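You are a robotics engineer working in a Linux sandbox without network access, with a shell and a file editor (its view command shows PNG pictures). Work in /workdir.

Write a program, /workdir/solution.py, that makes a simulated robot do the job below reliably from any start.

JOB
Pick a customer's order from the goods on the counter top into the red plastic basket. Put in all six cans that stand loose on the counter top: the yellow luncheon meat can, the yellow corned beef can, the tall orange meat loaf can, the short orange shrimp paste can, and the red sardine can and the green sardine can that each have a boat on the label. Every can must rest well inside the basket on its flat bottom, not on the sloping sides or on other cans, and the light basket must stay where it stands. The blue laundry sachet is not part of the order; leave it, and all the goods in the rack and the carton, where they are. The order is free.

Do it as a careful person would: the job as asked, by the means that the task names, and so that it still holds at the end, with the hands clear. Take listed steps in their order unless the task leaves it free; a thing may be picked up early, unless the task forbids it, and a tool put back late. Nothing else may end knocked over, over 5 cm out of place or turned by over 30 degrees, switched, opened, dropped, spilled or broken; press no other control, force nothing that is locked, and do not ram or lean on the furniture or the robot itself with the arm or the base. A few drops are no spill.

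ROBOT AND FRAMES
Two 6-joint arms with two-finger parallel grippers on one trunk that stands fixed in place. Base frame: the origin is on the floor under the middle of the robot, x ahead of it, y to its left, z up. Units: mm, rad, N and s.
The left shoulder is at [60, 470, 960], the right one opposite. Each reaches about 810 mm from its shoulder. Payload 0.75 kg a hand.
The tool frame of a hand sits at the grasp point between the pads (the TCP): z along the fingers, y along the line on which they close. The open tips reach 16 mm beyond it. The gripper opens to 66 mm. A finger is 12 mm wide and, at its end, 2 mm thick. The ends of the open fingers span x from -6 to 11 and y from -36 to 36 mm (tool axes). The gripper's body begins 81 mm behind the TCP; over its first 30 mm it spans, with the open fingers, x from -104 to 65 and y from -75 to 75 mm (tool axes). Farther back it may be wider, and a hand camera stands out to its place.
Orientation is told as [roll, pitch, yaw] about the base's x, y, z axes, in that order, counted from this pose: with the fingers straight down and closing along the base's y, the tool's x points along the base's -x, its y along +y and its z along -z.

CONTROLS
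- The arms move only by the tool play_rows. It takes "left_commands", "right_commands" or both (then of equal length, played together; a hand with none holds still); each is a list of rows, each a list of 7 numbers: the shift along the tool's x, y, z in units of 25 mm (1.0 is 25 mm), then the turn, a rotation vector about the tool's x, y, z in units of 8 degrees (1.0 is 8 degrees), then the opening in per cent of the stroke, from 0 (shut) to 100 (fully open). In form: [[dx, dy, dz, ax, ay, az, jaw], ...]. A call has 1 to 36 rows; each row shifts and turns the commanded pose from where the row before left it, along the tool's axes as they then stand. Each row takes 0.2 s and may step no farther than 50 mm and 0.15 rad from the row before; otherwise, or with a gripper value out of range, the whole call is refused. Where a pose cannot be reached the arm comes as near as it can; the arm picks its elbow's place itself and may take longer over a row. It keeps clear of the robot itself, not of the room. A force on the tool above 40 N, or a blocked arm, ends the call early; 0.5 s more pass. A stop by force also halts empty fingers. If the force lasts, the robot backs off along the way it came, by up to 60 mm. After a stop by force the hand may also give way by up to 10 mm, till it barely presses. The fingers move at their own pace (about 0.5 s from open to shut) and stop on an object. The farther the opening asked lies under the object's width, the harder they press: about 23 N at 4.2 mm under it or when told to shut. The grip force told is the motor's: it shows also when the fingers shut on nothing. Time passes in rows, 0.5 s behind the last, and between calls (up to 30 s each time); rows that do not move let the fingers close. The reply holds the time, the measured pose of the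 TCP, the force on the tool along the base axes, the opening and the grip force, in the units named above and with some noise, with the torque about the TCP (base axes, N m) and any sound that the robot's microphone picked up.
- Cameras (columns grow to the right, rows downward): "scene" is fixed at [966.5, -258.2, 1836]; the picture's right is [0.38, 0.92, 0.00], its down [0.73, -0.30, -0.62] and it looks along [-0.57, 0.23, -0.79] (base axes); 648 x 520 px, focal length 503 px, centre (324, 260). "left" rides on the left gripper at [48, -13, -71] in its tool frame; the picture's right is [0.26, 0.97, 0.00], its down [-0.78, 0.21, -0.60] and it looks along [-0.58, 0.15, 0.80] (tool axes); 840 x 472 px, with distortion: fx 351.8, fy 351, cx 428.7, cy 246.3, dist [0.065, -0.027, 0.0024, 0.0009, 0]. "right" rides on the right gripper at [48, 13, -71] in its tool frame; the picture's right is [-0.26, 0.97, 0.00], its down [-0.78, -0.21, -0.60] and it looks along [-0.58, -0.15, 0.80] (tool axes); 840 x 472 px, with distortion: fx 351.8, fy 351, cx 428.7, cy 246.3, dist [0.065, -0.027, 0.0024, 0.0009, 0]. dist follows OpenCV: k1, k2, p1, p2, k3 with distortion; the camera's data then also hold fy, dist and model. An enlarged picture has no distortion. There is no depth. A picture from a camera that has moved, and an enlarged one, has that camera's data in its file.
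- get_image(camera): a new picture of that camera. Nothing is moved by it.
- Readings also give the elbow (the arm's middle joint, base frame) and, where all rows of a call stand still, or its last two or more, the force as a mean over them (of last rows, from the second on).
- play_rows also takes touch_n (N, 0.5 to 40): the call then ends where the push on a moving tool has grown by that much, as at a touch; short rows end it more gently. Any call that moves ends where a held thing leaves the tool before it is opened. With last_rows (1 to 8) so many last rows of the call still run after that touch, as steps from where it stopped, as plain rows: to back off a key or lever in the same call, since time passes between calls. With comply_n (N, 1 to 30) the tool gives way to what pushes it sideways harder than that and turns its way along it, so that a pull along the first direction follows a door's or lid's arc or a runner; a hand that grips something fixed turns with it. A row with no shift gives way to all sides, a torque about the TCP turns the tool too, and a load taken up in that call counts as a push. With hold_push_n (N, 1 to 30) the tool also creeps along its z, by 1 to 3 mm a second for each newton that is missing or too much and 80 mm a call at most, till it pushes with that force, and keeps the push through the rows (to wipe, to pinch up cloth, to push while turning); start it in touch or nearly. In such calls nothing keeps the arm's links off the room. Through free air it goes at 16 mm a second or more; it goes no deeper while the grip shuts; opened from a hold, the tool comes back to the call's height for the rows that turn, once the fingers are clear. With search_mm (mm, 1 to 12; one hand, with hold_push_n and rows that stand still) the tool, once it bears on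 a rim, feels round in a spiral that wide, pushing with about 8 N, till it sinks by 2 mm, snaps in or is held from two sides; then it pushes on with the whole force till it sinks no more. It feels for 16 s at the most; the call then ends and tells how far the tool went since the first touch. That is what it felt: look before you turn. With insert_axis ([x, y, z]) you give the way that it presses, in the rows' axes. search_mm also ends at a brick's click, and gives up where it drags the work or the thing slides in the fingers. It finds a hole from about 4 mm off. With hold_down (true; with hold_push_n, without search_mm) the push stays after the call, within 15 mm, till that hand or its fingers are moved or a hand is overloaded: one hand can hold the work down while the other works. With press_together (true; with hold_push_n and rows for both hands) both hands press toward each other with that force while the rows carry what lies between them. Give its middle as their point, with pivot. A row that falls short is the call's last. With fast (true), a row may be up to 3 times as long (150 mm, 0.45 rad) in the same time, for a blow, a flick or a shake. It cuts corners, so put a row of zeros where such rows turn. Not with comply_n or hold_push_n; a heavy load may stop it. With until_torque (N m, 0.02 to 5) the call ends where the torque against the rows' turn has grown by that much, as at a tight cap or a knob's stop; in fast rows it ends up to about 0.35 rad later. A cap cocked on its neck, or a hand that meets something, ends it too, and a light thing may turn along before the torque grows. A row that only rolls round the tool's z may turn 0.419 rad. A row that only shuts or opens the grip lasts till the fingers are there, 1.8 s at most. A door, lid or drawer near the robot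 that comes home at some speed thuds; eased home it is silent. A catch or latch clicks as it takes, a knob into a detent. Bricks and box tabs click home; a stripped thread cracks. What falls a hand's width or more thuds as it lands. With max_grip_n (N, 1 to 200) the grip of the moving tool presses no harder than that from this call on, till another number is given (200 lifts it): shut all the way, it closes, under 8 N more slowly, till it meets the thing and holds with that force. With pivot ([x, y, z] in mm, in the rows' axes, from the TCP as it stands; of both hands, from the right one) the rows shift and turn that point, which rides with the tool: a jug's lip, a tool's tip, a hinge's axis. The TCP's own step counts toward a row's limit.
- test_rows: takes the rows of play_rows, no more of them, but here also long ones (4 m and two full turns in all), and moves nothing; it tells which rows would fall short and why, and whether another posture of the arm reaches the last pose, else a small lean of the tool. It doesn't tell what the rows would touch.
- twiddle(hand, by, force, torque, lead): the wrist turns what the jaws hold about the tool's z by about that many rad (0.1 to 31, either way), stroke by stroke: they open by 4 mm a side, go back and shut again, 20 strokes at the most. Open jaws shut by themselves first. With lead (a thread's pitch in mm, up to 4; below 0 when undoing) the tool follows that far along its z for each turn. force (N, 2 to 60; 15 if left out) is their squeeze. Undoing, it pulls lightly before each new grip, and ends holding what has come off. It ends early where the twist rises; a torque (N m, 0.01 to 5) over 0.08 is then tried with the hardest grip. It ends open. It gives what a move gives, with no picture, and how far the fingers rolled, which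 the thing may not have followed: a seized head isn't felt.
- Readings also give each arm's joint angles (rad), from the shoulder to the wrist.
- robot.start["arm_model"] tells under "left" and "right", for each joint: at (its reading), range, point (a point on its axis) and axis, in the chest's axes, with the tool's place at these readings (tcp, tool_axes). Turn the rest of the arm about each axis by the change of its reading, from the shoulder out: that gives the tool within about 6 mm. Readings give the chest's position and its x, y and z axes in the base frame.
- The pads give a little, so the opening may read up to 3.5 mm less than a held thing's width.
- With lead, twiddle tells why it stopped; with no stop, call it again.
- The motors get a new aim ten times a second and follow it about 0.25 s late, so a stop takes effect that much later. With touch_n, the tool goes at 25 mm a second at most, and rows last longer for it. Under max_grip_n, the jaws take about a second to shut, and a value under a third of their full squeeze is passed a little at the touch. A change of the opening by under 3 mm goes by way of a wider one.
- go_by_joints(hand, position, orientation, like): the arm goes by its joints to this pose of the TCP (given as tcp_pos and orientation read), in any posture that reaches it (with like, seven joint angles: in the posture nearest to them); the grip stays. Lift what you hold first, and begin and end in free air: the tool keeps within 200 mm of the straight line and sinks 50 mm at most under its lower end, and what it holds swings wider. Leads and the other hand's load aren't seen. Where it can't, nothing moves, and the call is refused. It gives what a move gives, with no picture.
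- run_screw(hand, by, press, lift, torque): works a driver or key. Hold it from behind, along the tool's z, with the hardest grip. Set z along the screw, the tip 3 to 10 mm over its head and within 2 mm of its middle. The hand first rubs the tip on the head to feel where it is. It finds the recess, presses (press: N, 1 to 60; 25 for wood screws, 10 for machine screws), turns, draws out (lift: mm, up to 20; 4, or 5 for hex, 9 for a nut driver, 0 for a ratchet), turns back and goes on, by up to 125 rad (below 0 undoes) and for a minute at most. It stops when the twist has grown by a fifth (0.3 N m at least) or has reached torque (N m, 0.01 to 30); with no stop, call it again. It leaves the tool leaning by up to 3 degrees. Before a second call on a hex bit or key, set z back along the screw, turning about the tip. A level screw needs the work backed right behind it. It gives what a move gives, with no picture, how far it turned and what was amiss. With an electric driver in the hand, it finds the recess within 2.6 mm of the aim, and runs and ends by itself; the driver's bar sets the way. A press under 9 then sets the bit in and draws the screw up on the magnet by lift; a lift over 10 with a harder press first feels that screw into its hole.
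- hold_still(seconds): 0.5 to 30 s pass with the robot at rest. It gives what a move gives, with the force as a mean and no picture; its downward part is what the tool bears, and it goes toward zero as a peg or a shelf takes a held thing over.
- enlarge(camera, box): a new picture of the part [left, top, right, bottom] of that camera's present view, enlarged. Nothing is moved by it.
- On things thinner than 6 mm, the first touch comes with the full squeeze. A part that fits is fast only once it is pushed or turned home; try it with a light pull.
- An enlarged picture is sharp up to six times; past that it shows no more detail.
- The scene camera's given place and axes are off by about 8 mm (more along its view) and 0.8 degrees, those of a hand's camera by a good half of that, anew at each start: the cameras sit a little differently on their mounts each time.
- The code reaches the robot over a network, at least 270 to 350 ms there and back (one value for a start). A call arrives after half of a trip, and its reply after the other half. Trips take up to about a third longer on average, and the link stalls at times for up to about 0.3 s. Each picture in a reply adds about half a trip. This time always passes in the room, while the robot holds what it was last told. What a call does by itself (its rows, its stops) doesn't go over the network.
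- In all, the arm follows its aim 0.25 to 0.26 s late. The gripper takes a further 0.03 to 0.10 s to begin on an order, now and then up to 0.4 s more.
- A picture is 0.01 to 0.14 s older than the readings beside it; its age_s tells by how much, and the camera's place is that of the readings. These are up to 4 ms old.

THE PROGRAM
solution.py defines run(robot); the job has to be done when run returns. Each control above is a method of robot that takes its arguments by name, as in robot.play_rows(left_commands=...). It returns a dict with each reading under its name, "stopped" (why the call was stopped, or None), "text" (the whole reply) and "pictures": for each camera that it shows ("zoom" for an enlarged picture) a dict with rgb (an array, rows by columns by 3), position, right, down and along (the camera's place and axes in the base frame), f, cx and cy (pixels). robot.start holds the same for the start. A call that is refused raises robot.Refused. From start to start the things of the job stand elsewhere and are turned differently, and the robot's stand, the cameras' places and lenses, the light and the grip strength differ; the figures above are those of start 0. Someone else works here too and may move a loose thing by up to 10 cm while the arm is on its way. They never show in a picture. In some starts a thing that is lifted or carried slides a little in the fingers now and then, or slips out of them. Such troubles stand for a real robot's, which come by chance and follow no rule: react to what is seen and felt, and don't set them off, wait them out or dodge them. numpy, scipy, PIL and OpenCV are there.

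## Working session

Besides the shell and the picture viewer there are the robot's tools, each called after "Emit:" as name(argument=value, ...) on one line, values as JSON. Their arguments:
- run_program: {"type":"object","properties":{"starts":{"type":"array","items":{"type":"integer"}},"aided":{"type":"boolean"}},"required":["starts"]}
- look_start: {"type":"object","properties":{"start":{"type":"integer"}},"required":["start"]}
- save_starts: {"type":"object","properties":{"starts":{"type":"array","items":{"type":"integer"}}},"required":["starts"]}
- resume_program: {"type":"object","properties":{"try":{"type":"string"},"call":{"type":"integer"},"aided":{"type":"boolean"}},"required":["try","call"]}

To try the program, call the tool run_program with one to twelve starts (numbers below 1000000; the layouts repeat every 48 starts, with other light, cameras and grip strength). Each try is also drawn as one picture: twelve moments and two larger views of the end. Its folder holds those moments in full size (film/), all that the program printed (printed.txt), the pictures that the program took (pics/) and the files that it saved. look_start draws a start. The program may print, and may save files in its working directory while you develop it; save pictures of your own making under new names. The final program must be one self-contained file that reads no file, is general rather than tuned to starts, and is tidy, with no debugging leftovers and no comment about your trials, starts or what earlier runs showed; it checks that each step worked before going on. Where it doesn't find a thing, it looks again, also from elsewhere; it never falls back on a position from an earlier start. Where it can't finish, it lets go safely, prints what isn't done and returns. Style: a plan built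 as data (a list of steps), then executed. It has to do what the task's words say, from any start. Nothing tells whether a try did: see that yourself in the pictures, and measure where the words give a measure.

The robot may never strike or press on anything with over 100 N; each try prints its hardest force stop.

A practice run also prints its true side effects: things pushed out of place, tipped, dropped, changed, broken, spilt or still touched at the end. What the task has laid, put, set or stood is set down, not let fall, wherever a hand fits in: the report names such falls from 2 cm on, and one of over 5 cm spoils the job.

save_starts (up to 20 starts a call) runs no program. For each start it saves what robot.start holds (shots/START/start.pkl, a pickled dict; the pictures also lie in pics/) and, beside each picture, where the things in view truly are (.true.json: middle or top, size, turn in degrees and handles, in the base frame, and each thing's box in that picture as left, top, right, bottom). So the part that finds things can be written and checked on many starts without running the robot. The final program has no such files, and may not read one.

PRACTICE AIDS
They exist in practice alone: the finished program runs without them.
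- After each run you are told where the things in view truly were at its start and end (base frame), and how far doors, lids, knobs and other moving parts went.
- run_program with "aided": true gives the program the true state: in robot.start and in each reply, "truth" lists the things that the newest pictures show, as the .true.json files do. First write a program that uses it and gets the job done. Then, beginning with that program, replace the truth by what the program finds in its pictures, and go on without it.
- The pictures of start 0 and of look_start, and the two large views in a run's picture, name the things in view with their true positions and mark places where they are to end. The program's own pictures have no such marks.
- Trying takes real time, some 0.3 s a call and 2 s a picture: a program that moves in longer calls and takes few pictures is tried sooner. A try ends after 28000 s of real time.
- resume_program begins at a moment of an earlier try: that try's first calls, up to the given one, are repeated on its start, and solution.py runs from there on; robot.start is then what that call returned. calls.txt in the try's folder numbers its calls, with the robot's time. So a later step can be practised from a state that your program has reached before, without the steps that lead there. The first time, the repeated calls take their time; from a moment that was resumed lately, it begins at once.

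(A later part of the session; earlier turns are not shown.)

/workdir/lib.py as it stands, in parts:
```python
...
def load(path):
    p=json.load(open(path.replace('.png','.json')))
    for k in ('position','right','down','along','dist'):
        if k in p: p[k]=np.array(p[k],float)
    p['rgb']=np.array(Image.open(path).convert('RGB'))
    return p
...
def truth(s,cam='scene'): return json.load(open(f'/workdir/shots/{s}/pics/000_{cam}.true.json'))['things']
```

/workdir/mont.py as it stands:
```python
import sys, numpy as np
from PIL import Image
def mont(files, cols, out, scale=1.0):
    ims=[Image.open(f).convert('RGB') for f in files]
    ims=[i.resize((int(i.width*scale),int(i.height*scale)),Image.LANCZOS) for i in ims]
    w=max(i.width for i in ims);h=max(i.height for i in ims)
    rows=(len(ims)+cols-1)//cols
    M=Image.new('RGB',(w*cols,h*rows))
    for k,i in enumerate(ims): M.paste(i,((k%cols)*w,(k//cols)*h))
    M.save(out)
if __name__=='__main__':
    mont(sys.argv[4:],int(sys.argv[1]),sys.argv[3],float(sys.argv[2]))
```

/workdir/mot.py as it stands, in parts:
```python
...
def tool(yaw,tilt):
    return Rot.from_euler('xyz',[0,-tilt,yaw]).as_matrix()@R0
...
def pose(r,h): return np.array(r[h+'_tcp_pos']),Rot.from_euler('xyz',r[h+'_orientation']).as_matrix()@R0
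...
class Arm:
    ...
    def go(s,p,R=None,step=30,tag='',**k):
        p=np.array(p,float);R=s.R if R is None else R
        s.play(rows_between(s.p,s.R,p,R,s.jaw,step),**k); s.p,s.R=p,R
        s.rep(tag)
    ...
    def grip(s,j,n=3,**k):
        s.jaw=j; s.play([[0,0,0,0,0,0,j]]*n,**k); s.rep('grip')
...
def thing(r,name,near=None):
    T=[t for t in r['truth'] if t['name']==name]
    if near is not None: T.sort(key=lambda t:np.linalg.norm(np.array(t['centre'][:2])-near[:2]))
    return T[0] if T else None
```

View /workdir/v/a.png

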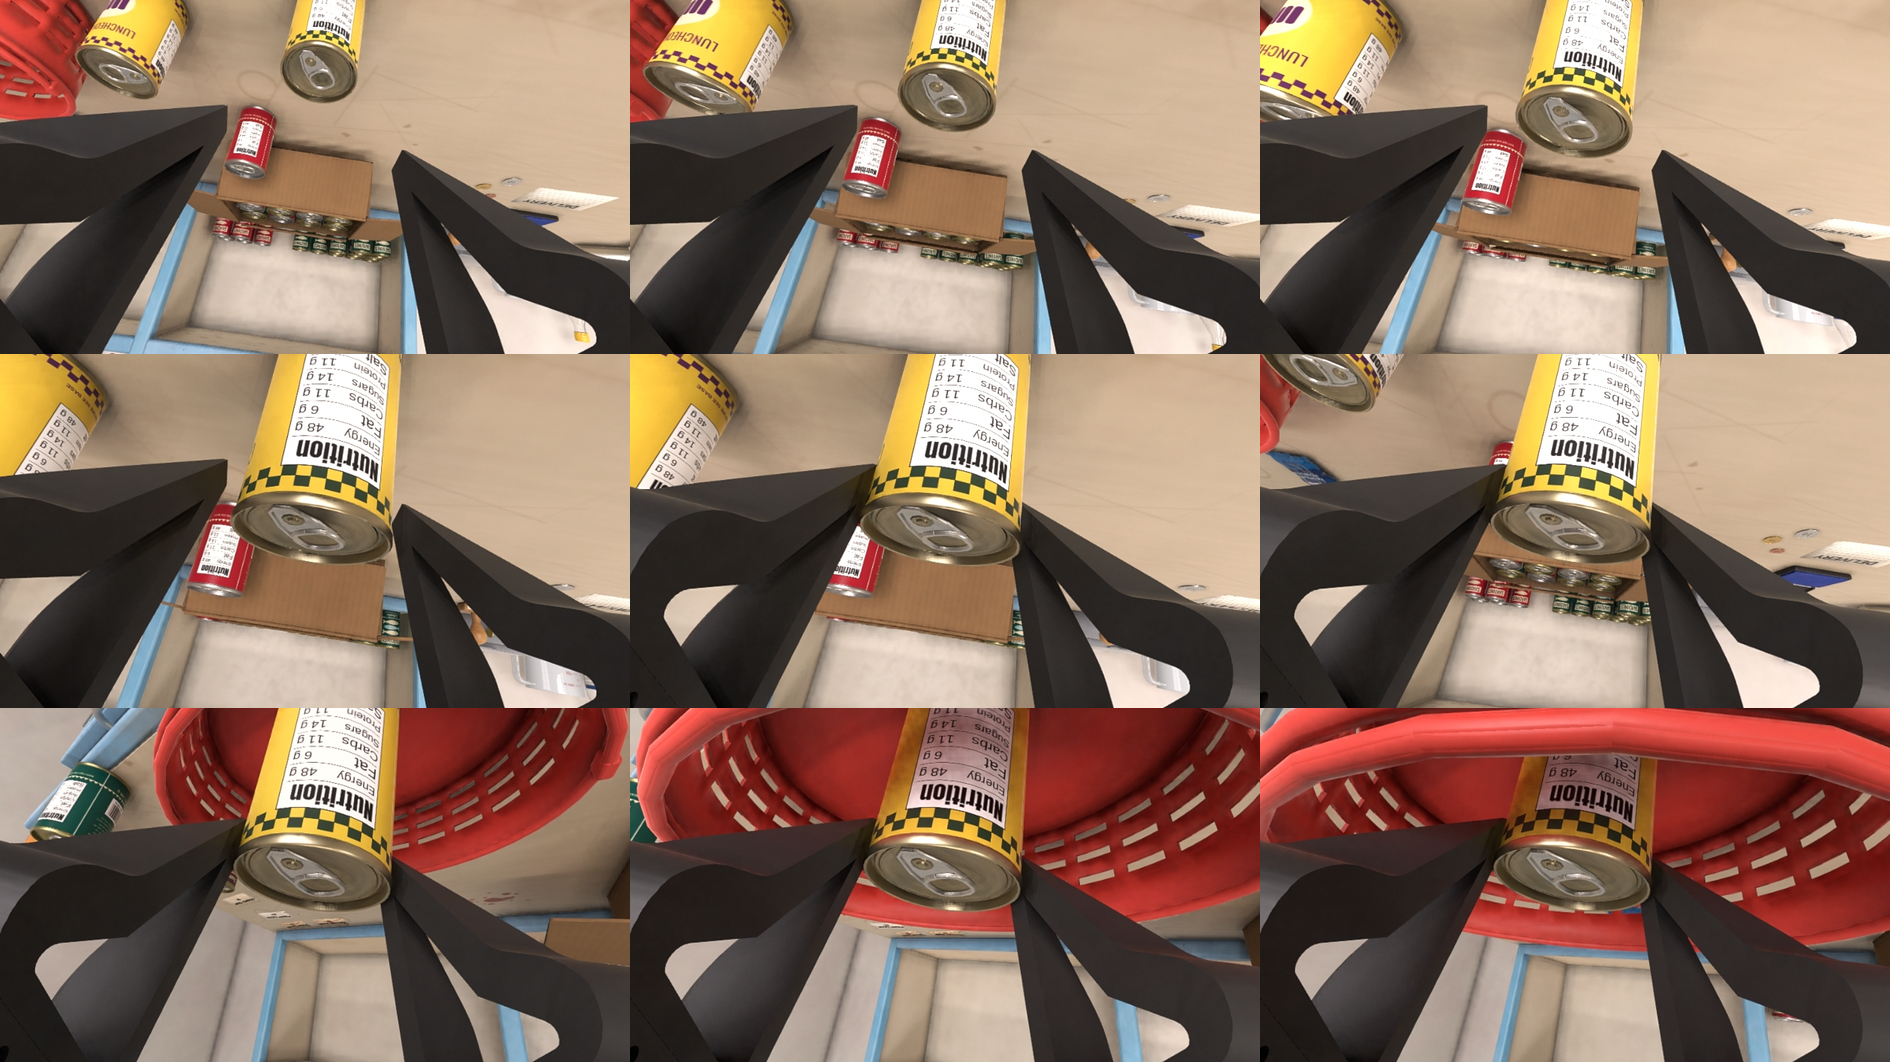

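```bash
cd /workdir; cat > t4.py <<'E'
from lib import *
SH={'L':np.array([60,470]),'R':np.array([60,-470])}
for s in range(36):
    T={}
    allt=sum((truth(s,c) for c in ('scene','left','right')),[])
    car=None
    for t in allt:
        if t['name']=='sardine carton front flap': car=(t['centre'][0]+112,t['centre'][1])
        if t['name']=='card drawer': car=(t['centre'][0]+257,t['centre'][1]-32)
    cans={(t['name'][:4],*t['centre'][:2]) for t in allt if t['name'].endswith(' can') and 'fish' not in t['name']}
    b=[t for t in allt if t['name']=='plastic basket'][0]
    c=np.array(b['centre'][:2])
    print(s,'B',c,b['yaw'],'dL %d dR %d'%tuple(np.linalg.norm(c-SH[k]) for k in 'LR'),'carton',car, len(cans),'|',' '.join('%s(%d,%d)%d'%(n,x,y,min(np.linalg.norm([x,y]-SH[k]) for k in 'LR')) for n,x,y in sorted(cans,key=lambda t:t[2])))
E
python3 t4.py; python3 mont.py 3 1.0 v/a.png shots/{15,21,24,27,30,34}/pics/000_scene.png
```

```text
0 B [489.  59.] -99.0 dL 594 dR 681 carton None 6 | meat(417,-308)392 shri(581,-216)579 boat(411,-214)434 lunc(480,264)467 boat(631,334)586 corn(444,421)387
1 B [495. 205.] 174.0 dL 509 dR 803 carton (755.0, 450.0) 6 | shri(534,-102)600 meat(380,-60)520 boat(473,-15)614 boat(526,460)466 lunc(360,474)300 corn(554,605)512
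2 B [417. -14.] -89.0 dL 601 dR 579 carton (755.0, 350.0) 6 | meat(405,-393)353 boat(485,-317)451 shri(577,-196)585 lunc(520,180)543 boat(579,264)558 corn(541,373)490
3 B [529. -63.] -15.0 dL 709 dR 620 carton (705.0, 350.0) 6 | meat(505,-368)456 shri(603,-293)571 boat(422,-262)417 boat(635,143)661 lunc(355,187)408 corn(448,369)400
4 B [499.   9.] 174.0 dL 636 dR 649 carton None 6 | meat(502,-341)460 shri(593,-280)565 boat(449,-185)482 boat(574,198)581 lunc(442,262)434 corn(526,290)499
5 B [504.  20.] -177.0 dL 632 dR 661 carton None 6 | meat(479,-324)443 boat(408,-220)428 shri(612,-204)612 boat(588,202)592 lunc(482,204)498 corn(469,410)413
6 B [425. 121.] -92.0 dL 505 dR 694 carton (705.0, 400.0) 6 | boat(340,-196)391 meat(526,-189)544 shri(588,-57)670 boat(434,332)398 lunc(360,431)302 corn(403,589)363
7 B [503. -25.] -95.0 dL 664 dR 627 carton (655.0, 400.0) 6 | boat(341,-335)311 meat(462,-291)440 shri(564,-255)547 boat(573,189)584 lunc(279,253)308 corn(381,425)324
8 B [443. -22.] 105.0 dL 623 dR 589 carton None 6 | meat(486,-368)438 shri(570,-339)526 boat(434,-260)428 lunc(414,205)442 boat(530,323)492 corn(383,390)332
9 B [510.  63.] 180.0 dL 606 dR 697 carton (755.0, 400.0) 6 | meat(493,-433)434 boat(416,-275)405 shri(543,-225)541 boat(524,221)526 lunc(409,240)417 corn(390,332)357
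10 B [445.  73.] 92.0 dL 553 dR 665 carton None 6 | meat(549,-243)539 boat(389,-186)434 shri(485,-142)536 lunc(364,273)362 boat(538,309)504 corn(580,410)523
11 B [477. 187.] 5.0 dL 503 dR 778 carton (755.0, 400.0) 6 | meat(394,-183)440 shri(540,-178)561 boat(432,-56)556 boat(485,379)434 lunc(391,395)339 corn(462,594)420
12 B [445.  18.] -176.0 dL 593 dR 621 carton (705.0, 250.0) 6 | shri(527,-331)487 meat(323,-330)297 boat(399,-233)413 boat(385,188)430 lunc(314,329)290 corn(531,386)478
13 B [410. -57.] 31.0 dL 632 dR 541 carton (705.0, 350.0) 6 | boat(355,-346)320 meat(534,-345)490 shri(645,-317)604 boat(564,149)597 lunc(483,248)477 corn(364,297)349
14 B [386. 145.] 97.0 dL 460 dR 696 carton (705.0, 350.0) 6 | meat(388,-220)412 boat(323,-87)464 shri(481,-84)571 lunc(401,369)355 boat(492,419)435 corn(437,504)378
15 B [415. -16.] -163.0 dL 601 dR 576 carton (655.0, 400.0) 6 | meat(346,-339)314 shri(465,-233)469 boat(313,-217)357 lunc(298,189)368 boat(646,200)645 corn(343,348)308
16 B [454. -83.] 68.0 dL 679 dR 552 carton (755.0, 400.0) 6 | shri(578,-425)519 meat(487,-410)431 boat(409,-294)390 corn(505,134)557 lunc(390,153)457 boat(528,259)513
17 B [435.  22.] 96.0 dL 584 dR 618 carton (755.0, 450.0) 6 | meat(556,-387)502 boat(374,-362)332 shri(613,-242)598 boat(635,189)639 lunc(411,221)430 corn(582,278)556
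18 B [450. -20.] -84.0 dL 626 dR 595 carton (705.0, 350.0) 6 | boat(318,-314)301 meat(450,-312)420 shri(439,-225)451 boat(332,181)396 lunc(312,266)324 corn(372,373)326
19 B [511.  56.] 35.0 dL 612 dR 692 carton None 6 | meat(417,-347)377 shri(587,-253)569 boat(412,-185)452 lunc(428,290)409 boat(603,367)552 corn(488,515)430
20 B [519.  -8.] -170.0 dL 662 dR 651 carton (805.0, 550.0) 6 | meat(444,-284)426 shri(614,-267)590 boat(419,-175)464 lunc(523,167)553 boat(694,287)659 corn(416,359)372
21 B [407.  37.] 175.0 dL 554 dR 614 carton (705.0, 350.0) 6 | meat(448,-443)388 boat(348,-259)357 shri(572,-248)558 lunc(418,307)393 corn(324,334)296 boat(497,375)447
22 B [481. 147.] 88.0 dL 530 dR 746 carton None 6 | shri(620,-144)647 meat(513,-122)571 boat(368,-51)520 lunc(394,339)358 boat(531,391)477 corn(428,424)370
23 B [ 408. -107.] -111.0 dL 673 dR 502 carton (705.0, 350.0) 6 | shri(531,-473)471 meat(338,-455)278 boat(368,-337)335 lunc(368,112)472 boat(515,192)533 corn(323,296)315
24 B [381. -80.] 81.0 dL 636 dR 505 carton (705.0, 450.0) 6 | meat(434,-310)406 boat(324,-307)310 shri(561,-285)534 boat(514,208)524 lunc(326,329)301 corn(485,422)427
25 B [478. 185.] -165.0 dL 505 dR 777 carton None 6 | meat(438,-265)430 shri(584,-57)667 boat(379,-17)554 lunc(371,420)314 boat(573,453)513 corn(481,650)457
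26 B [474. 114.] -14.0 dL 546 dR 715 carton None 6 | boat(386,-199)423 shri(598,-152)624 meat(505,-143)552 lunc(413,388)362 boat(493,450)433 corn(539,580)491
27 B [ 457. -119.] -14.0 dL 710 dR 529 carton (755.0, 400.0) 6 | shri(468,-444)408 meat(556,-423)498 boat(408,-369)362 lunc(374,129)463 boat(590,185)601 corn(547,273)525
28 B [449.  90.] -8.0 dL 543 dR 681 carton None 6 | meat(503,-312)470 boat(388,-240)400 shri(653,-92)703 boat(607,273)581 lunc(369,376)322 corn(373,460)313
29 B [343.  25.] 70.0 dL 527 dR 570 carton (655.0, 500.0) 6 | shri(340,-324)315 meat(430,-324)397 boat(383,-224)406 boat(512,250)502 corn(373,282)365 lunc(273,307)268
30 B [447. 203.] 178.0 dL 470 dR 776 carton (755.0, 400.0) 6 | meat(468,-276)451 boat(399,-11)570 shri(532,51)631 boat(536,361)488 lunc(391,432)333 corn(438,577)392
31 B [587.  65.] -82.0 dL 664 dR 750 carton None 6 | meat(496,-207)509 shri(647,-145)670 boat(377,-101)486 lunc(490,338)449 corn(390,345)352 boat(590,381)537
32 B [439.   0.] -90.0 dL 603 dR 603 carton None 6 | meat(447,-406)392 shri(568,-317)530 boat(409,-317)381 lunc(411,191)448 boat(470,334)431 corn(414,418)357
33 B [475.  30.] -49.0 dL 604 dR 649 carton None 6 | meat(581,-304)546 shri(419,-265)413 boat(500,-220)506 lunc(372,280)365 boat(570,376)518 corn(449,502)390
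34 B [418.   1.] 68.0 dL 590 dR 591 carton (705.0, 400.0) 6 | meat(452,-429)394 shri(473,-285)452 boat(360,-212)395 boat(621,189)627 lunc(438,317)407 corn(538,426)480
35 B [347.  58.] 178.0 dL 502 dR 600 carton (655.0, 400.0) 6 | meat(474,-300)447 shri(479,-133)537 boat(328,-116)444 boat(353,216)387 corn(462,311)432 lunc(357,334)326
```

View /workdir/v/a.png

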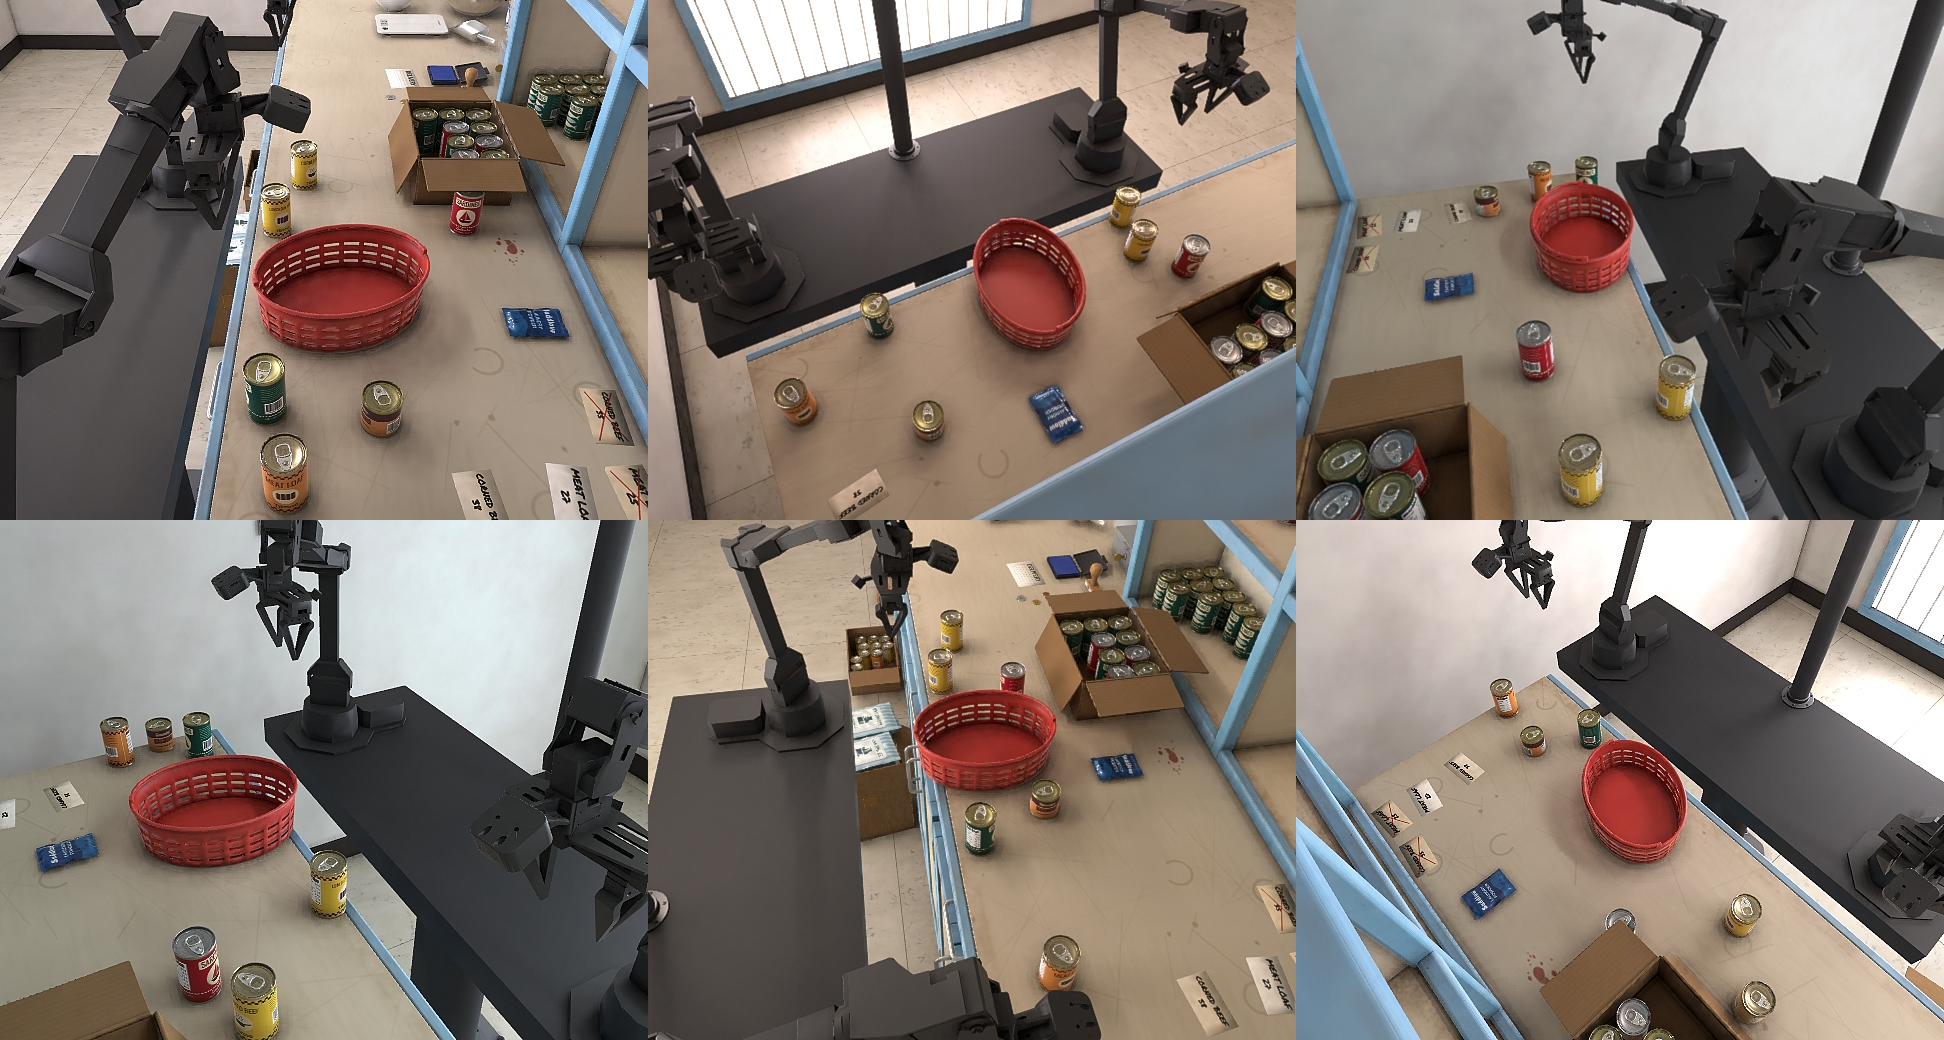

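```bash
cd /workdir; cat > solution.py <<'E'
import sys
sys.path.insert(0,'/workdir')
from mot import *
np.set_printoptions(suppress=True,linewidth=200)
def run(robot):
    a=Arm(robot,'left')
    def fl(tag):
        r=robot.get_image(camera='scene'); t=thing(r,'sardine carton right flap'); c=thing(r,'sardine carton'); print(tag,t and t['now'],t and t['pivot'],c and c['centre'])
    R=tool(-0.1,np.radians(55))
    a.go([440,250,1130],tool(-0.4,0.5)); robot.get_image(camera='left')
    a.go([560,230,1100],R); robot.get_image(camera='left')
    a.go([610,215,1050],R); robot.get_image(camera='left')
    a.grip(0)
    a.go([630,215,985],R); fl('before'); robot.get_image(camera='left')
    a.go([690,215,985],R,step=10); fl('under'); robot.get_image(camera='left')
    a.go([690,215,1050],R,step=10); fl('up')
    a.go([630,215,1050],R,step=10); fl('out')
    robot.hold_still(seconds=3); fl('later')
    a.go([630,215,985],R); 
    a.go([690,230,985],R,step=10); fl('under')
    a.go([680,250,1090],R,step=10); fl('up')
    a.go([680,290,1100],R,step=10); fl('up')
    a.go([600,290,1100],R,step=10); fl('out')
    robot.hold_still(seconds=3); fl('later')
E
```

```text
(no output)
```

Emit:
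run_program(starts=[8], aided=true)

```text
start 8: the program ran to its end; ended at 42 s after 30 calls; force stops 0; side effects: top carton right was changed; picture: runs/007_start8/film.png
truly, at the start (base frame, mm): shrimp paste can middle [570.0, -339.0, 947.0], turned -28.0 degrees; plastic basket middle [443.0, -22.0, 963.0], turned 105.0 degrees; luncheon meat can middle [414.0, 205.0, 964.0], turned -17.0 degrees; boat-label sardine can middle [434.0, -260.0, 964.0], turned 148.0 degrees; boat-label sardine can middle [530.0, 323.0, 964.0], turned 28.0 degrees; corned beef can middle [383.0, 390.0, 964.0], turned 109.0 degrees; meat loaf can middle [486.0, -368.0, 964.0], turned -179.0 degrees; red basket handle middle [505.0, -5.0, 1010.0], turned to -0.0 degrees (shut 0.0, open 180.0)
truly, at the end (base frame, mm): shrimp paste can middle [570.0, -339.0, 947.0], turned -28.0 degrees; plastic basket middle [443.0, -22.0, 963.0], turned 105.0 degrees; luncheon meat can middle [414.0, 205.0, 964.0], turned -17.0 degrees; boat-label sardine can middle [434.0, -260.0, 964.0], turned 148.0 degrees; boat-label sardine can middle [530.0, 323.0, 964.0], turned 28.0 degrees; corned beef can middle [383.0, 390.0, 964.0], turned 109.0 degrees; meat loaf can middle [486.0, -368.0, 964.0], turned -179.0 degrees; sardine carton front flap middle [649.0, 393.0, 983.0], turned to 248.0 degrees (shut 0.0, open 252.0); sardine carton right flap middle [764.0, 307.0, 1055.0], turned to 44.3 degrees (shut 0.0, open 194.0); sardine carton middle [760.0, 397.0, 970.0], turned -88.0 degrees; fish-label sardine can middle [759.0, 426.0, 968.0], turned 21.0 degrees; fish-label sardine can middle [700.0, 482.0, 968.0], turned -89.0 degrees; fish-label sardine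 can middle [757.0, 484.0, 968.0], turned -161.0 degrees; fish-label sardine can middle [816.0, 429.0, 968.0], turned -168.0 degrees; card drawer middle [498.0, 432.0, 848.0], slid to 0.0 (shut 0.0, open 280.0); fish-label sardine can middle [814.0, 487.0, 968.0], turned 137.0 degrees
truly, parts that move: red basket handle turns from 0 (shut) to 180 (open) degrees: -0 at the start, -0 to -0 on the way, -0 at the end; sardine carton front flap turns from 0 (shut) to 252 (open) degrees: 248 at the start, 248 to 248 on the way, 248 at the end; card drawer slides from 0 (shut) to 280 (open) mm: 0 at the start, 0 to 0 on the way, 0 at the end; sardine carton right flap turns from 0 (shut) to 194 (open) degrees: 186 at the start, 44.3 to 186 on the way, 44.3 at the end; sardine carton back flap turns from 0 (shut) to 196 (open) degrees: 192 at the start, 192 to 192.1 on the way, 192.1 at the end
         t2.3 cmd [ 440.  250. 1130.] err [ -0.1  -1.2 -11.7] [0.4 1.5 0.3] F [13.2, -9.7, 8.5] w 66.1 0.0 
         t4.9 cmd [ 560.  230. 1100.] err [-2.2  2.8 -3.1] [-0.6  1.   0.3] F [-12.6, 9.0, -4.6] w 66.1 0.0 
         t6.9 cmd [ 610.  215. 1050.] err [-3.8 -0.3 -3.6] [-0.5  0.8 -0.1] F [-14.8, 8.4, -1.6] w 66.1 0.1 
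grip     t9.2 cmd [ 610.  215. 1050.] err [-1.6 -1.2 -3.2] [-0.5  0.6 -0.1] F [-11.6, 7.0, -2.1] w 0.3 22.6 
         t10.8 cmd [630. 215. 985.] err [ 0.2 -4.1  4. ] [-0.7  0.3 -0.1] F [2.5, -3.6, 5.4] w 0.3 22.5 
before 186.0 [755.0, 276.0, 1022.0] [755.0, 400.0, 970.0]
         t13.7 cmd [690. 215. 985.] err [-6.  -8.4 -3. ] [-0.6  1.  -0.3] F [-24.2, 10.0, -2.1] w 0.3 22.6 
under 182.8 [762.0, 274.0, 1022.0] [758.0, 398.0, 970.0]
         t17.1 cmd [ 690.  215. 1050.] err [  0.   -3.6 -20.7] [ 0.   1.9 -0.2] F [-9.7, 4.4, -7.4] w 0.3 22.9 
up 114.4 [765.0, 273.0, 1022.0] [760.0, 397.0, 970.0]
         t19.7 cmd [ 630.  215. 1050.] err [  3.1   0.4 -21.4] [0.2 2.1 0.3] F [19.2, -11.0, 2.2] w 0.3 22.5 
out 114.1 [765.0, 273.0, 1022.0] [760.0, 397.0, 970.0]
later 114.1 [765.0, 273.0, 1022.0] [760.0, 397.0, 970.0]
         t25.9 cmd [630. 215. 985.] err [ 1.8 -0.3  5.1] [-1.  -0.   0.3] F [2.4, -1.7, 6.4] w 0.3 23.2 
         t28.1 cmd [690. 230. 985.] err [-1.7 -1.8 -1.7] [-0.7  0.5 -0.2] F [-20.2, 9.0, -0.9] w 0.3 22.4 
under 114.1 [765.0, 273.0, 1022.0] [760.0, 397.0, 970.0]
         t31.9 cmd [ 680.  250. 1090.] err [  1.6  -3.4 -29.8] [ 0.3  2.7 -0.1] F [0.6, -0.4, -10.4] w 0.3 23.0 
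up 82.0 [765.0, 273.0, 1022.0] [760.0, 397.0, 970.0]
         t34.3 cmd [ 680.  290. 1100.] err [  4.9  -3.2 -25.8] [-0.2  2.4 -0. ] F [24.7, -10.8, 5.7] w 0.3 23.0 
up 46.7 [765.0, 273.0, 1022.0] [760.0, 397.0, 970.0]
         t37.2 cmd [ 600.  290. 1100.] err [  4.2   1.8 -15.9] [-0.2  1.9  0.3] F [17.9, -6.7, 3.0] w 0.3 22.9 
out 44.3 [765.0, 273.0, 1022.0] [760.0, 397.0, 970.0]
later 44.3 [765.0, 273.0, 1022.0] [760.0, 397.0, 970.0]
```

```bash
mkdir -p /workdir/src; cd /workdir; cat > src/p0_head.py <<'E'
"""Picks the six loose cans from the counter top into the red basket.

The counter is surveyed in pictures, a list of moves is planned from a model of
the arms and hands, and the moves are carried out one by one under the eye of
the hand cameras. After every move the counter is surveyed again, and the rest
of the list is planned anew from what is seen.
"""
from dataclasses import dataclass, replace
from functools import lru_cache

import cv2
import numpy as np
from scipy.spatial.transform import Rotation

# Sizes, in mm.
COUNTER_Z = 920.0
CAN_R = 27.0
TALL, SHORT = 87.5, 54.0
FLOOR_Z = COUNTER_Z + 3.0           # the basket's flat bottom
FLOOR_AXES = (125.0, 92.0)
RIM_AXES = (134.5, 100.0)
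RIM_R = 3.5
RIM_Z = COUNTER_Z + 86.0
HANDLE_Z = RIM_Z + 8.0              # the handle lies folded on the rim
CARTON_HALF = (95.0, 125.0)
CARTON_Z = COUNTER_Z + 103.0
FLAP = 95.0

SHOULDER = {"left": np.array([60.0, 470.0, 960.0]), "right": np.array([60.0, -470.0, 960.0])}
HANDS = tuple(SHOULDER)
ARM = 605.8                         # shoulder to wrist, stretched
REACH = 594.0                       # as far as it is stretched here
HAND = 200.0                        # wrist to TCP
STROKE = 66.0
UP = np.array([0.0, 0.0, 1.0])

ORDER = ("yellow", "yellow", "orange", "short", "red", "green")


@dataclass(eq=False)
class Can:
    kind: str
    xy: np.ndarray
    packed: bool = False

    @property
    def height(self):
        return SHORT if self.kind == "short" else TALL

    @property
    def top(self):
        return (FLOOR_Z if self.packed else COUNTER_Z) + self.height


@dataclass
class Scene:
    """What stands on the counter; basket and carton are (x, y, yaw)."""
    basket: np.ndarray
    cans: list
    carton: np.ndarray = None
    sachet: np.ndarray = None

    @property
    def loose(self):
        return [can for can in self.cans if not can.packed]

    @property
    def packed(self):
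        return [can for can in self.cans if can.packed]


@dataclass
class Move:
    """One step of the plan: a hand takes a can and stands it somewhere else."""
    can: Can
    hand: str
    tilt: float
    pick_yaw: float
    goal: np.ndarray
    goal_yaw: float
    into_basket: bool


E
cat > src/p1_geom.py <<'E'
# ---------------------------------------------------------------- geometry

def heading(yaw):
    yaw = np.asarray(yaw)
    return np.stack([np.cos(yaw), np.sin(yaw)], -1)


def turned(xy, yaw):
    x, y, c, s = xy[..., 0], xy[..., 1], np.cos(yaw), np.sin(yaw)
    return np.stack([c * x - s * y, s * x + c * y], -1)


def at_height(xy, z):
    xy = np.asarray(xy, float)
    return np.concatenate([xy, np.broadcast_to(z, xy.shape[:-1])[..., None]], -1)


def length(v):
    return np.linalg.norm(v, axis=-1)


def wrap(angle):
    return (angle + np.pi) % (2 * np.pi) - np.pi


def oval(pose, axes, count):
    ring = heading(np.linspace(0, 2 * np.pi, count, endpoint=False)) * axes
    return pose[:2] + turned(ring, pose[2])


def depth_inside(pose, axes, xy):
    """How far points lie inside an oval (negative outside)."""
    local = turned(xy - pose[:2], -pose[2]) / axes
    edge = oval(pose, axes, 180)
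    return np.sign(1 - length(local)) * length(xy[..., None, :] - edge).min(-1)


def tool_axes(yaw, tilt):
    """The fingers lean by `tilt` from straight down toward `yaw`, and close level."""
    return Rotation.from_euler("xyz", [0, -tilt, yaw]).as_matrix() @ np.diag([-1.0, 1.0, -1.0])


def bearing(hand, xy):
    offset = xy[..., :2] - SHOULDER[hand][:2]
    return np.arctan2(offset[..., 1], offset[..., 0])


def stretch(hand, tcp, yaw, tilt):
    """Shoulder-to-wrist distance of a pose; endless where the posture is cramped."""
    level = heading(yaw) * np.sin(tilt)[..., None]
    offset = tcp[..., :2] - HAND * level - SHOULDER[hand][:2]
    out, rise = length(offset), tcp[..., 2] + HAND * np.cos(tilt) - SHOULDER[hand][2]
    span = np.hypot(out, rise)
    slope = np.arctan2(rise, out) - np.arccos(np.minimum(span / ARM, 1))
    along = (offset * level).sum(-1) / out
    bend = np.cos(slope) * along - np.sin(slope) * np.cos(tilt)
    good = (out > 110) & (along > -0.05) & (bend < 0.96) & (bend > -0.53)
    return np.where(good, span, 2 * ARM)


@lru_cache(None)
def hand_points(opening):
    """Points on the outline of a hand, in its tool frame."""
    points = []
    for z in np.r_[16:-51:-6, -60, -70, -80]:
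        grown = min((16 - z) / 66, 1)
        low, high, thick = -6 - 18 * grown, 11 + 16 * grown, 2.5 + 22 * grown
        for side in (-1, 1):
            points += [(x, side * (opening / 2 + y), z)
                       for x in (low, (low + high) / 2, high) for y in (0, thick)]
    points += [(x, y, z) for x in (-55, -15, 25) for y in range(-75, 76, 15) for z in (-81, -110)]
    points += [(x, y, z) for x, z in ((42, -64), (65, -70), (65, -90)) for y in (-26, -9, 9, 26)]
    points += [(-104, y, -88) for y in (-25, 0, 25)]
    points += [(35, y, z) for y in (-35, 0, 35) for z in range(-130, -240, -25)]
    return np.array(points, float)


def post_gap(points, xy, radius, top):
    """Distance from points to an upright cylinder (negative inside)."""
    aside, above = length(points[..., :2] - xy) - radius, points[..., 2] - top
    return np.hypot(np.maximum(aside, 0), np.maximum(above, 0)) + np.minimum(np.maximum(aside, above), 0)


GAP_CELL, GAP_HALF = 2.0, 90


@lru_cache(None)
def gap_table(tilt, opening, radius, rise):
    """Gap between a hand and a post whose top is `rise` over the TCP, by the post's place."""
    cells = np.arange(-GAP_HALF, GAP_HALF + 1, dtype=np.float32) * GAP_CELL
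    grid = np.stack(np.meshgrid(cells, cells, indexing="ij"), -1)
    table = np.full(grid.shape[:2], 60.0, np.float32)
    for point in (hand_points(opening) @ tool_axes(0, tilt).T).astype(np.float32):
        if point[2] < rise + 30:
            table = np.minimum(table, post_gap(point, grid, radius, rise))
    return table


def hand_gap(xy, z, yaw, tilt, opening, posts, radius, top):
    """Smallest gap between a hand that comes down to (xy, z) and a set of like posts."""
    table = gap_table(float(tilt), opening, radius, round(top - z))
    local = turned((posts - xy[..., None, :]).astype(np.float32), np.float32(-yaw))
    cell = np.clip(np.rint(local / GAP_CELL).astype(int) + GAP_HALF, 0, 2 * GAP_HALF)
    return table[cell[..., 0], cell[..., 1]].min(-1)


def carton_posts(carton):
    """The outline of the carton with its open flaps, seen from above."""
    x, y = CARTON_HALF
    corners = np.array([(x, -y - FLAP), (-x, -y - FLAP), (-x, -y), (-x - 36, -y), (-x - 36, y),
                        (-x, y), (-x, y + FLAP), (x, y + FLAP)])
    edges = [np.linspace(a, b, int(length(b - a) / 8) + 2) for a, b in zip(corners, corners[1:])]
    return carton[:2] + turned(np.vstack(edges), carton[2])


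def carton_gap(carton, xy):
    """Distance from points to that outline (negative within it)."""
    outline = carton_posts(carton).astype(np.float32)
    gaps = [-cv2.pointPolygonTest(outline, (float(x), float(y)), True) for x, y in xy.reshape(-1, 2)]
    return np.reshape(gaps, xy.shape[:-1])


E
cat > src/p2_plan.py <<'E'
# ---------------------------------------------------------------- planning

TILTS = np.radians([10, 20, 28, 35, 41, 47, 53])
YAWS = np.radians(np.arange(-120, 121, 10))
GRIP_DEPTH = 10.0       # of the TCP under the lid
RELEASE = 60.0          # opening for letting go in the basket
HOVER_Z = HANDLE_Z + 20 # of a carried can's foot
SLOT_CELL = 3.0
RELAY_COST = 0.25
HOPELESS = 50.0


def risk(gap):
    return np.exp(np.minimum(-gap / 4.0, 8)).astype(np.float32)


def reach_cost(hand, xy, z, height):
    """Cost (..., tilt, yaw) of gripping at z and of holding the can high over that place."""
    xy, tilt, yaw = xy[..., None, None, :], TILTS[:, None], YAWS[None, :]
    low = stretch(hand, at_height(xy, z), yaw, tilt)
    arm, lean = height - GRIP_DEPTH, np.radians(10)
    high = stretch(hand, at_height(xy - heading(yaw) * arm * np.sin(lean), HOVER_Z + arm), yaw, tilt + lean)
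    askew = wrap(yaw - bearing(hand, xy))
    return (0.3 * risk((REACH - low) * 0.5) + 0.15 * risk((REACH - high) * 0.5)
            + 0.01 * askew ** 2 + 0.05 * (tilt - 0.5) ** 2).astype(np.float32)


def gap_cost(xy, z, opening, posts, radius, top):
    """Cost (..., tilt, yaw) of a hand's nearness to posts."""
    gaps = [[hand_gap(xy, z, yaw, tilt, opening, posts, radius, top) for yaw in YAWS] for tilt in TILTS]
    return 0.5 * risk(np.moveaxis(np.array(gaps), (0, 1), (-2, -1)))


def counter_cost(scene, xy, height):
    """Cost (..., hand, tilt, yaw) of an open hand at a can on the counter, other cans apart."""
    z = COUNTER_Z + height - GRIP_DEPTH
    cost = gap_cost(xy, z, STROKE, oval(scene.basket, RIM_AXES, 72), RIM_R, HANDLE_Z)
    if scene.carton is not None:
        cost = cost + gap_cost(xy, z, STROKE, carton_posts(scene.carton), 2.0, CARTON_Z)
    return np.stack([cost + reach_cost(hand, xy, z, height) for hand in HANDS], -3)


def neighbour_cost(xy, height, other):
    z = COUNTER_Z + height - GRIP_DEPTH
    return gap_cost(xy, z, STROKE, other.xy[None], CAN_R, other.top)[..., None, :, :]


@lru_cache(None)
def packing_cost(height, other_height):
    """Cost (dx, dy, tilt, yaw) of standing a can beside another one in the basket."""
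    cells = np.arange(-50, 51) * SLOT_CELL
    offset = np.stack(np.meshgrid(cells, cells, indexing="ij"), -1)
    cost = gap_cost(offset, height - GRIP_DEPTH, RELEASE, np.zeros((1, 2)), CAN_R, other_height)
    return cost + risk(length(offset) - 2 * CAN_R)[..., None, None]


@lru_cache(4)
def basket_cost(x, y, yaw):
    """The grid of places in a basket, and the cost (place, hand, tilt, yaw) for either height."""
    basket, cells = np.array([x, y, yaw]), np.arange(-32, 33)
    grid = np.stack(np.meshgrid(cells, cells, indexing="ij"), -1)
    wall = depth_inside(basket, FLOOR_AXES, basket[:2] + grid * SLOT_CELL) - CAN_R
    inside = wall > 6
    index = np.where(inside, np.cumsum(inside).reshape(inside.shape) - 1, -1)
    xy, costs = basket[:2] + grid[inside] * SLOT_CELL, {}
    for height in (TALL, SHORT):
        z = FLOOR_Z + height - GRIP_DEPTH
        cost = gap_cost(xy, z, RELEASE, oval(basket, RIM_AXES, 72), RIM_R, HANDLE_Z - 3)
        cost += 1.5 * risk(wall[inside])[:, None, None]
        costs[height] = np.stack([cost + reach_cost(hand, xy, z, height) for hand in HANDS], 1)
    return grid[inside], index, costs


class Planner:
    """Finds the order, hands, grips and places that keep the widest gaps all round."""

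    def __init__(self, scene, rng):
        self.scene, self.rng, self.cans = scene, rng, scene.loose
        self.cells, self.index, costs = basket_cost(*scene.basket)
        self.short = np.array([can.height == SHORT for can in self.cans], int)
        self.pair = np.array([[packing_cost(a, b) for b in (TALL, SHORT)] for a in (TALL, SHORT)])
        self.slot = np.array([costs[TALL], costs[SHORT]])
        for can in scene.packed:
            cell = np.rint((can.xy - scene.basket[:2]) / SLOT_CELL).astype(int)
            dx, dy = np.clip(self.cells - cell + 50, 0, 100).T
            self.slot += self.pair[:, int(can.height == SHORT), dx, dy][:, :, None]
        # pick[can, cans still there as bits] is the cost (hand, tilt, yaw) of taking that can.
        count = len(self.cans)
        self.pick = np.zeros((count, 2 ** count, 2, len(TILTS), len(YAWS)), np.float32)
        for i, can in enumerate(self.cans):
            self.pick[i] = counter_cost(scene, can.xy, can.height)
            for j, other in enumerate(self.cans):
                if j != i:
                    self.pick[i, np.arange(2 ** count) >> j & 1 == 1] += neighbour_cost(can.xy, can.height, other)
        self.direct = self.pick.min(-1)
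        self.fetch = np.minimum(self.direct, RELAY_COST + self.direct.min((-2, -1), keepdims=True))

    def steps(self, order, slots):
        """For a batch of plans, yields each step's can, the cans left and the placing cost."""
        left = np.full(len(order), 2 ** len(self.cans) - 1)
        for k in range(len(self.cans)):
            can, beside = order[:, k], 0
            for j in range(k):
                dx, dy = np.clip(self.cells[slots[:, k]] - self.cells[slots[:, j]] + 50, 0, 100).T
                beside = beside + self.pair[self.short[can], self.short[order[:, j]], dx, dy][:, None]
            yield can, left, self.slot[self.short[can], slots[:, k]] + beside
            left = left - 2 ** can

    def cost(self, order, slots):
        return sum((self.fetch[can, left] + place.min(-1)).min((1, 2))
                   for can, left, place in self.steps(order, slots))

    def vary(self, order, slots, spread):
        rng, rows, count = self.rng, np.arange(len(order)), len(self.cans)
        order, slots = order.copy(), slots.copy()
        a, b = rng.integers(count, size=(2, len(order)))
        for genes in (order, slots):
            swap = rows[rng.random(len(rows)) < 0.2]
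            genes[swap, a[swap]], genes[swap, b[swap]] = genes[swap, b[swap]], genes[swap, a[swap]]
        jump = rng.normal(size=(*slots.shape, 2)) * (rng.random((*slots.shape, 1)) < 0.4)
        cell = np.rint(self.cells[slots] + jump * spread * rng.random((len(rows), 1, 1))).astype(int)
        moved = self.index[tuple(np.moveaxis(np.clip(cell + 32, 0, 64), -1, 0))]
        return order, np.where(moved < 0, slots, moved)

    def search(self, tribes=300):
        """Anneals many plans side by side; the worse half gives way to the better now and then."""
        rng, count = self.rng, len(self.cans)
        order = np.argsort(rng.random((tribes, count)), 1)
        slots = rng.integers(len(self.cells), size=(tribes, count))
        cost, rounds = self.cost(order, slots), 120 * count
        for turn in range(rounds):
            heat = 1 - turn / rounds
            new_order, new_slots = self.vary(order, slots, 1.5 + 14 * heat ** 2)
            new_cost = self.cost(new_order, new_slots)
            take = new_cost < cost * np.exp(0.1 * heat * rng.exponential(size=tribes))
            order[take], slots[take], cost[take] = new_order[take], new_slots[take], new_cost[take]
            if turn % (rounds // 8) == rounds // 8 - 1:
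                best = np.argsort(cost)[np.arange(tribes) % (tribes // 2)]
                order, slots, cost = order[best], slots[best], cost[best]
        best = cost.argmin()
        self.best_cost = cost[best]
        return order[best:best + 1], slots[best:best + 1]

    def relay(self, can, pick, place, others):
        """Two moves: onto a free spot of the counter, and from there into the basket."""
        spots = free_spots(self.scene, others)
        cost = counter_cost(self.scene, spots, can.height)
        for other in others:
            cost = cost + neighbour_cost(spots, can.height, other)
        first = (cost.min(-1) + pick.min(-1)).reshape(len(spots), -1)
        second = (cost.min(-1) + place.min(-1)).reshape(len(spots), -1)
        spot = (first.min(1) + second.min(1) + 1e-4 * length(spots - can.xy)).argmin()
        hand, tilt = divmod(first[spot].argmin(), len(TILTS))
        move = Move(can, HANDS[hand], TILTS[tilt], YAWS[pick[hand, tilt].argmin()],
                    spots[spot], YAWS[cost[spot, hand, tilt].argmin()], False)
        self.relay_cost = first[spot].min(), second[spot].min()
        return move, cost[spot]

    def plan(self):
        order, slots = self.search()
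        moves = []
        for k, (i, left, place) in enumerate(self.steps(order, slots)):
            i, left, place = i[0], left[0], place[0]
            can, pick = self.cans[i], self.pick[i, left]
            if (self.fetch[i, left] + place.min(-1)).min() < (self.direct[i, left] + place.min(-1)).min():
                others = [other for j, other in enumerate(self.cans) if j != i and left >> j & 1]
                move, pick = self.relay(can, pick, place, others)
                moves.append(move)
                can = replace(can, xy=move.goal)
            hand, tilt = divmod((pick.min(-1) + place.min(-1)).argmin(), len(TILTS))
            goal = self.scene.basket[:2] + self.cells[slots[0, k]] * SLOT_CELL
            moves.append(Move(can, HANDS[hand], TILTS[tilt], YAWS[pick[hand, tilt].argmin()],
                              goal, YAWS[place[hand, tilt].argmin()], True))
            moves[-1].costs = pick[hand, tilt].min(), place[hand, tilt].min()
        return moves


def free_spots(scene, others):
    """Bare places on the counter: amid the things that stand on it, and clear of them all."""
    feet = [oval(scene.basket, FLOOR_AXES, 24)] + [oval(np.r_[can.xy, 0], CAN_R, 8) for can in scene.cans]
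    hull = cv2.convexHull(np.vstack(feet).astype(np.float32))
    spots = np.mgrid[200:760:12, -560:700:12].reshape(2, -1).T.astype(float)
    spots = spots[[cv2.pointPolygonTest(hull, tuple(spot), True) > CAN_R for spot in spots]]
    free = depth_inside(scene.basket, RIM_AXES, spots) < -CAN_R - 20
    for other in others:
        free &= length(spots - other.xy) > 2 * CAN_R + 20
    if scene.carton is not None:
        free &= carton_gap(scene.carton, spots) > CAN_R + 25
    if scene.sachet is not None:
        free &= length(spots - scene.sachet) > CAN_R + 75
    return spots[free]


E
cat > dev.py <<'E'
import json, numpy as np
KIND={'luncheon meat can':'yellow','corned beef can':'yellow','meat loaf can':'orange','shrimp paste can':'short'}
def carton_of(things):
    for t in things:
        if t['name']=='sardine carton': return np.array([*t['centre'][:2],0.])
        if t['name']=='sardine carton front flap': return np.array([t['centre'][0]+112,t['centre'][1],0.])
        if t['name']=='card drawer': return np.array([t['centre'][0]+257,t['centre'][1]-32,0.])
CARTON={0:(805,400),4:(805,400),5:(755,400),8:(755,400)}
def true_scene(M,s):
    allt=sum((json.load(open(f'/workdir/shots/{s}/pics/000_{c}.true.json'))['things'] for c in ('scene','left','right')),[])
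    b=[t for t in allt if t['name']=='plastic basket'][0]
    cans={(t['name'],*t['centre'][:2]) for t in allt if t['name'].endswith(' can') and 'fish' not in t['name']}
    cs=[M.Can(KIND.get(n,'red' if y>b['centre'][1] else 'green'),np.array([x,y])) for n,x,y in sorted(cans)]
    car=carton_of(allt)
    if car is None and s in CARTON: car=np.array([*CARTON[s],0.])
    return M.Scene(np.array([*b['centre'][:2],np.radians(b['yaw'])]),cs,car)
E
cat > build.sh <<'E'
cd /workdir; cat src/p*.py > main.py
E
cat > tplan.py <<'E'
import sys,time,numpy as np, main as M, dev
np.set_printoptions(suppress=True,precision=2)
for s in map(int,sys.argv[1:]):
    sc=dev.true_scene(M,s); t=time.time(); P=M.Planner(sc,np.random.default_rng(0)); t1=time.time(); mv=P.plan()
    print(s,'basket',sc.basket,'cost %.2f'%P.best_cost,'t %.1f %.1f'%(t1-t,time.time()-t1))
    for m in mv:
        print('   %-6s %-5s'%(m.can.kind,m.hand),m.can.xy,'tilt %.0f pick %.0f'%(np.degrees(m.tilt),np.degrees(m.pick_yaw-M.bearing(m.hand,m.can.xy))),'->',M.turned(m.goal-sc.basket[:2],-sc.basket[2]).round() if m.into_basket else m.goal,'yaw %.0f'%np.degrees(m.goal_yaw-M.bearing(m.hand,m.goal)),np.array(getattr(m,'costs',[])))
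E
sh build.sh; python3 tplan.py 0 1 5 20 31
```

```text
0 basket [489.    59.    -1.73] cost 1.23 t 27.3 4.9
   short  right [ 581. -216.] tilt 53 pick 24 -> [-19.  46.] yaw -9 [0.01 0.11]
   yellow left  [480. 264.] tilt 10 pick -4 -> [-51. -42.] yaw 2 [0.01 0.1 ]
   yellow left  [444. 421.] tilt 35 pick -3 -> [-81.  14.] yaw 56 [0.   0.29]
   orange right [ 417. -308.] tilt 41 pick 6 -> [48. 41.] yaw -26 [0.   0.28]
   green  right [ 411. -214.] tilt 28 pick 4 -> [ 76. -18.] yaw 1 [0.   0.23]
   red    left  [631. 334.] tilt 28 pick 13 -> [ 10. -23.] yaw -34 [0.  0.2]
1 basket [495.   205.     3.04] cost 0.91 t 2.8 4.8
   short  right [ 534. -102.] tilt 41 pick 12 -> [380.  52.] yaw -38 []
   short  left  [380.  52.] tilt 28 pick 33 -> [-41.  44.] yaw -26 [0.   0.05]
   orange left  [380. -60.] tilt 35 pick -1 -> [-87.  -3.] yaw 27 [0.   0.16]
   green  left  [473. -15.] tilt 41 pick -0 -> [26. 42.] yaw -13 [0.   0.07]
   red    left  [526. 460.] tilt 10 pick 1 -> [ 35. -45.] yaw -52 [0.01 0.05]
   yellow left  [554. 605.] tilt 10 pick -5 -> [-32. -40.] yaw 16 [0.01 0.14]
   yellow left  [360. 474.] tilt 10 pick -1 -> [81.  2.] yaw 36 [0.01 0.17]
5 basket [504.    20.    -3.09] cost 1.16 t 2.7 4.7
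   short  right [ 612. -204.] tilt 53 pick 14 -> [-53. -39.] yaw -7 [0.01 0.18]
   yellow left  [482. 204.] tilt 53 pick 12 -> [-77.  22.] yaw 2 [0.01 0.15]
   orange right [ 479. -324.] tilt 53 pick 11 -> [-11.  13.] yaw -36 [0.01 0.16]
   green  right [ 408. -220.] tilt 28 pick 4 -> [44. 43.] yaw 22 [0.   0.26]
   red    left  [588. 202.] tilt 28 pick -3 -> [ 18. -49.] yaw -36 [0.   0.16]
   yellow left  [469. 410.] tilt 20 pick -2 -> [ 80. -13.] yaw 31 [0.   0.22]
20 basket [519.    -8.    -2.97] cost 1.49 t 2.7 5.4
   short  right [ 614. -267.] tilt 53 pick -20 -> [-35. -43.] yaw 4 [0.01 0.05]
   yellow left  [523. 167.] tilt 53 pick 13 -> [39. 48.] yaw -19 [0.01 0.14]
   red    left  [694. 287.] tilt 53 pick 36 -> [-81.   5.] yaw 11 [0.05 0.28]
   orange right [ 444. -284.] tilt 35 pick 4 -> [-22.  28.] yaw -12 [0.   0.35]
   yellow left  [416. 359.] tilt 28 pick -3 -> [ 32. -42.] yaw -14 [0.   0.14]
   green  right [ 419. -175.] tilt 28 pick 1 -> [85.  0.] yaw -40 [0.   0.45]
31 basket [587.    65.    -1.43] cost 2.16 t 4.2 6.9
   short  right [ 647. -145.] tilt 47 pick 1 -> [416.  64.] yaw -6 []
   short  left  [416.  64.] tilt 53 pick 19 -> [-8. 53.] yaw 24 [0.01 0.12]
   green  left  [ 377. -101.] tilt 53 pick 1 -> [53. 32.] yaw -1 [0.01 0.31]
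   yellow left  [490. 338.] tilt 35 pick -63 -> [-68.  31.] yaw 21 [0.02 0.32]
   red    left  [590. 381.] tilt 35 pick -0 -> [  3. -22.] yaw -1 [0.   0.11]
   orange right [ 496. -207.] tilt 53 pick -11 -> [ 75. -29.] yaw 8 [0.01 0.68]
   yellow left  [390. 345.] tilt 20 pick 1 -> [-62. -34.] yaw 6 [0.   0.32]
```

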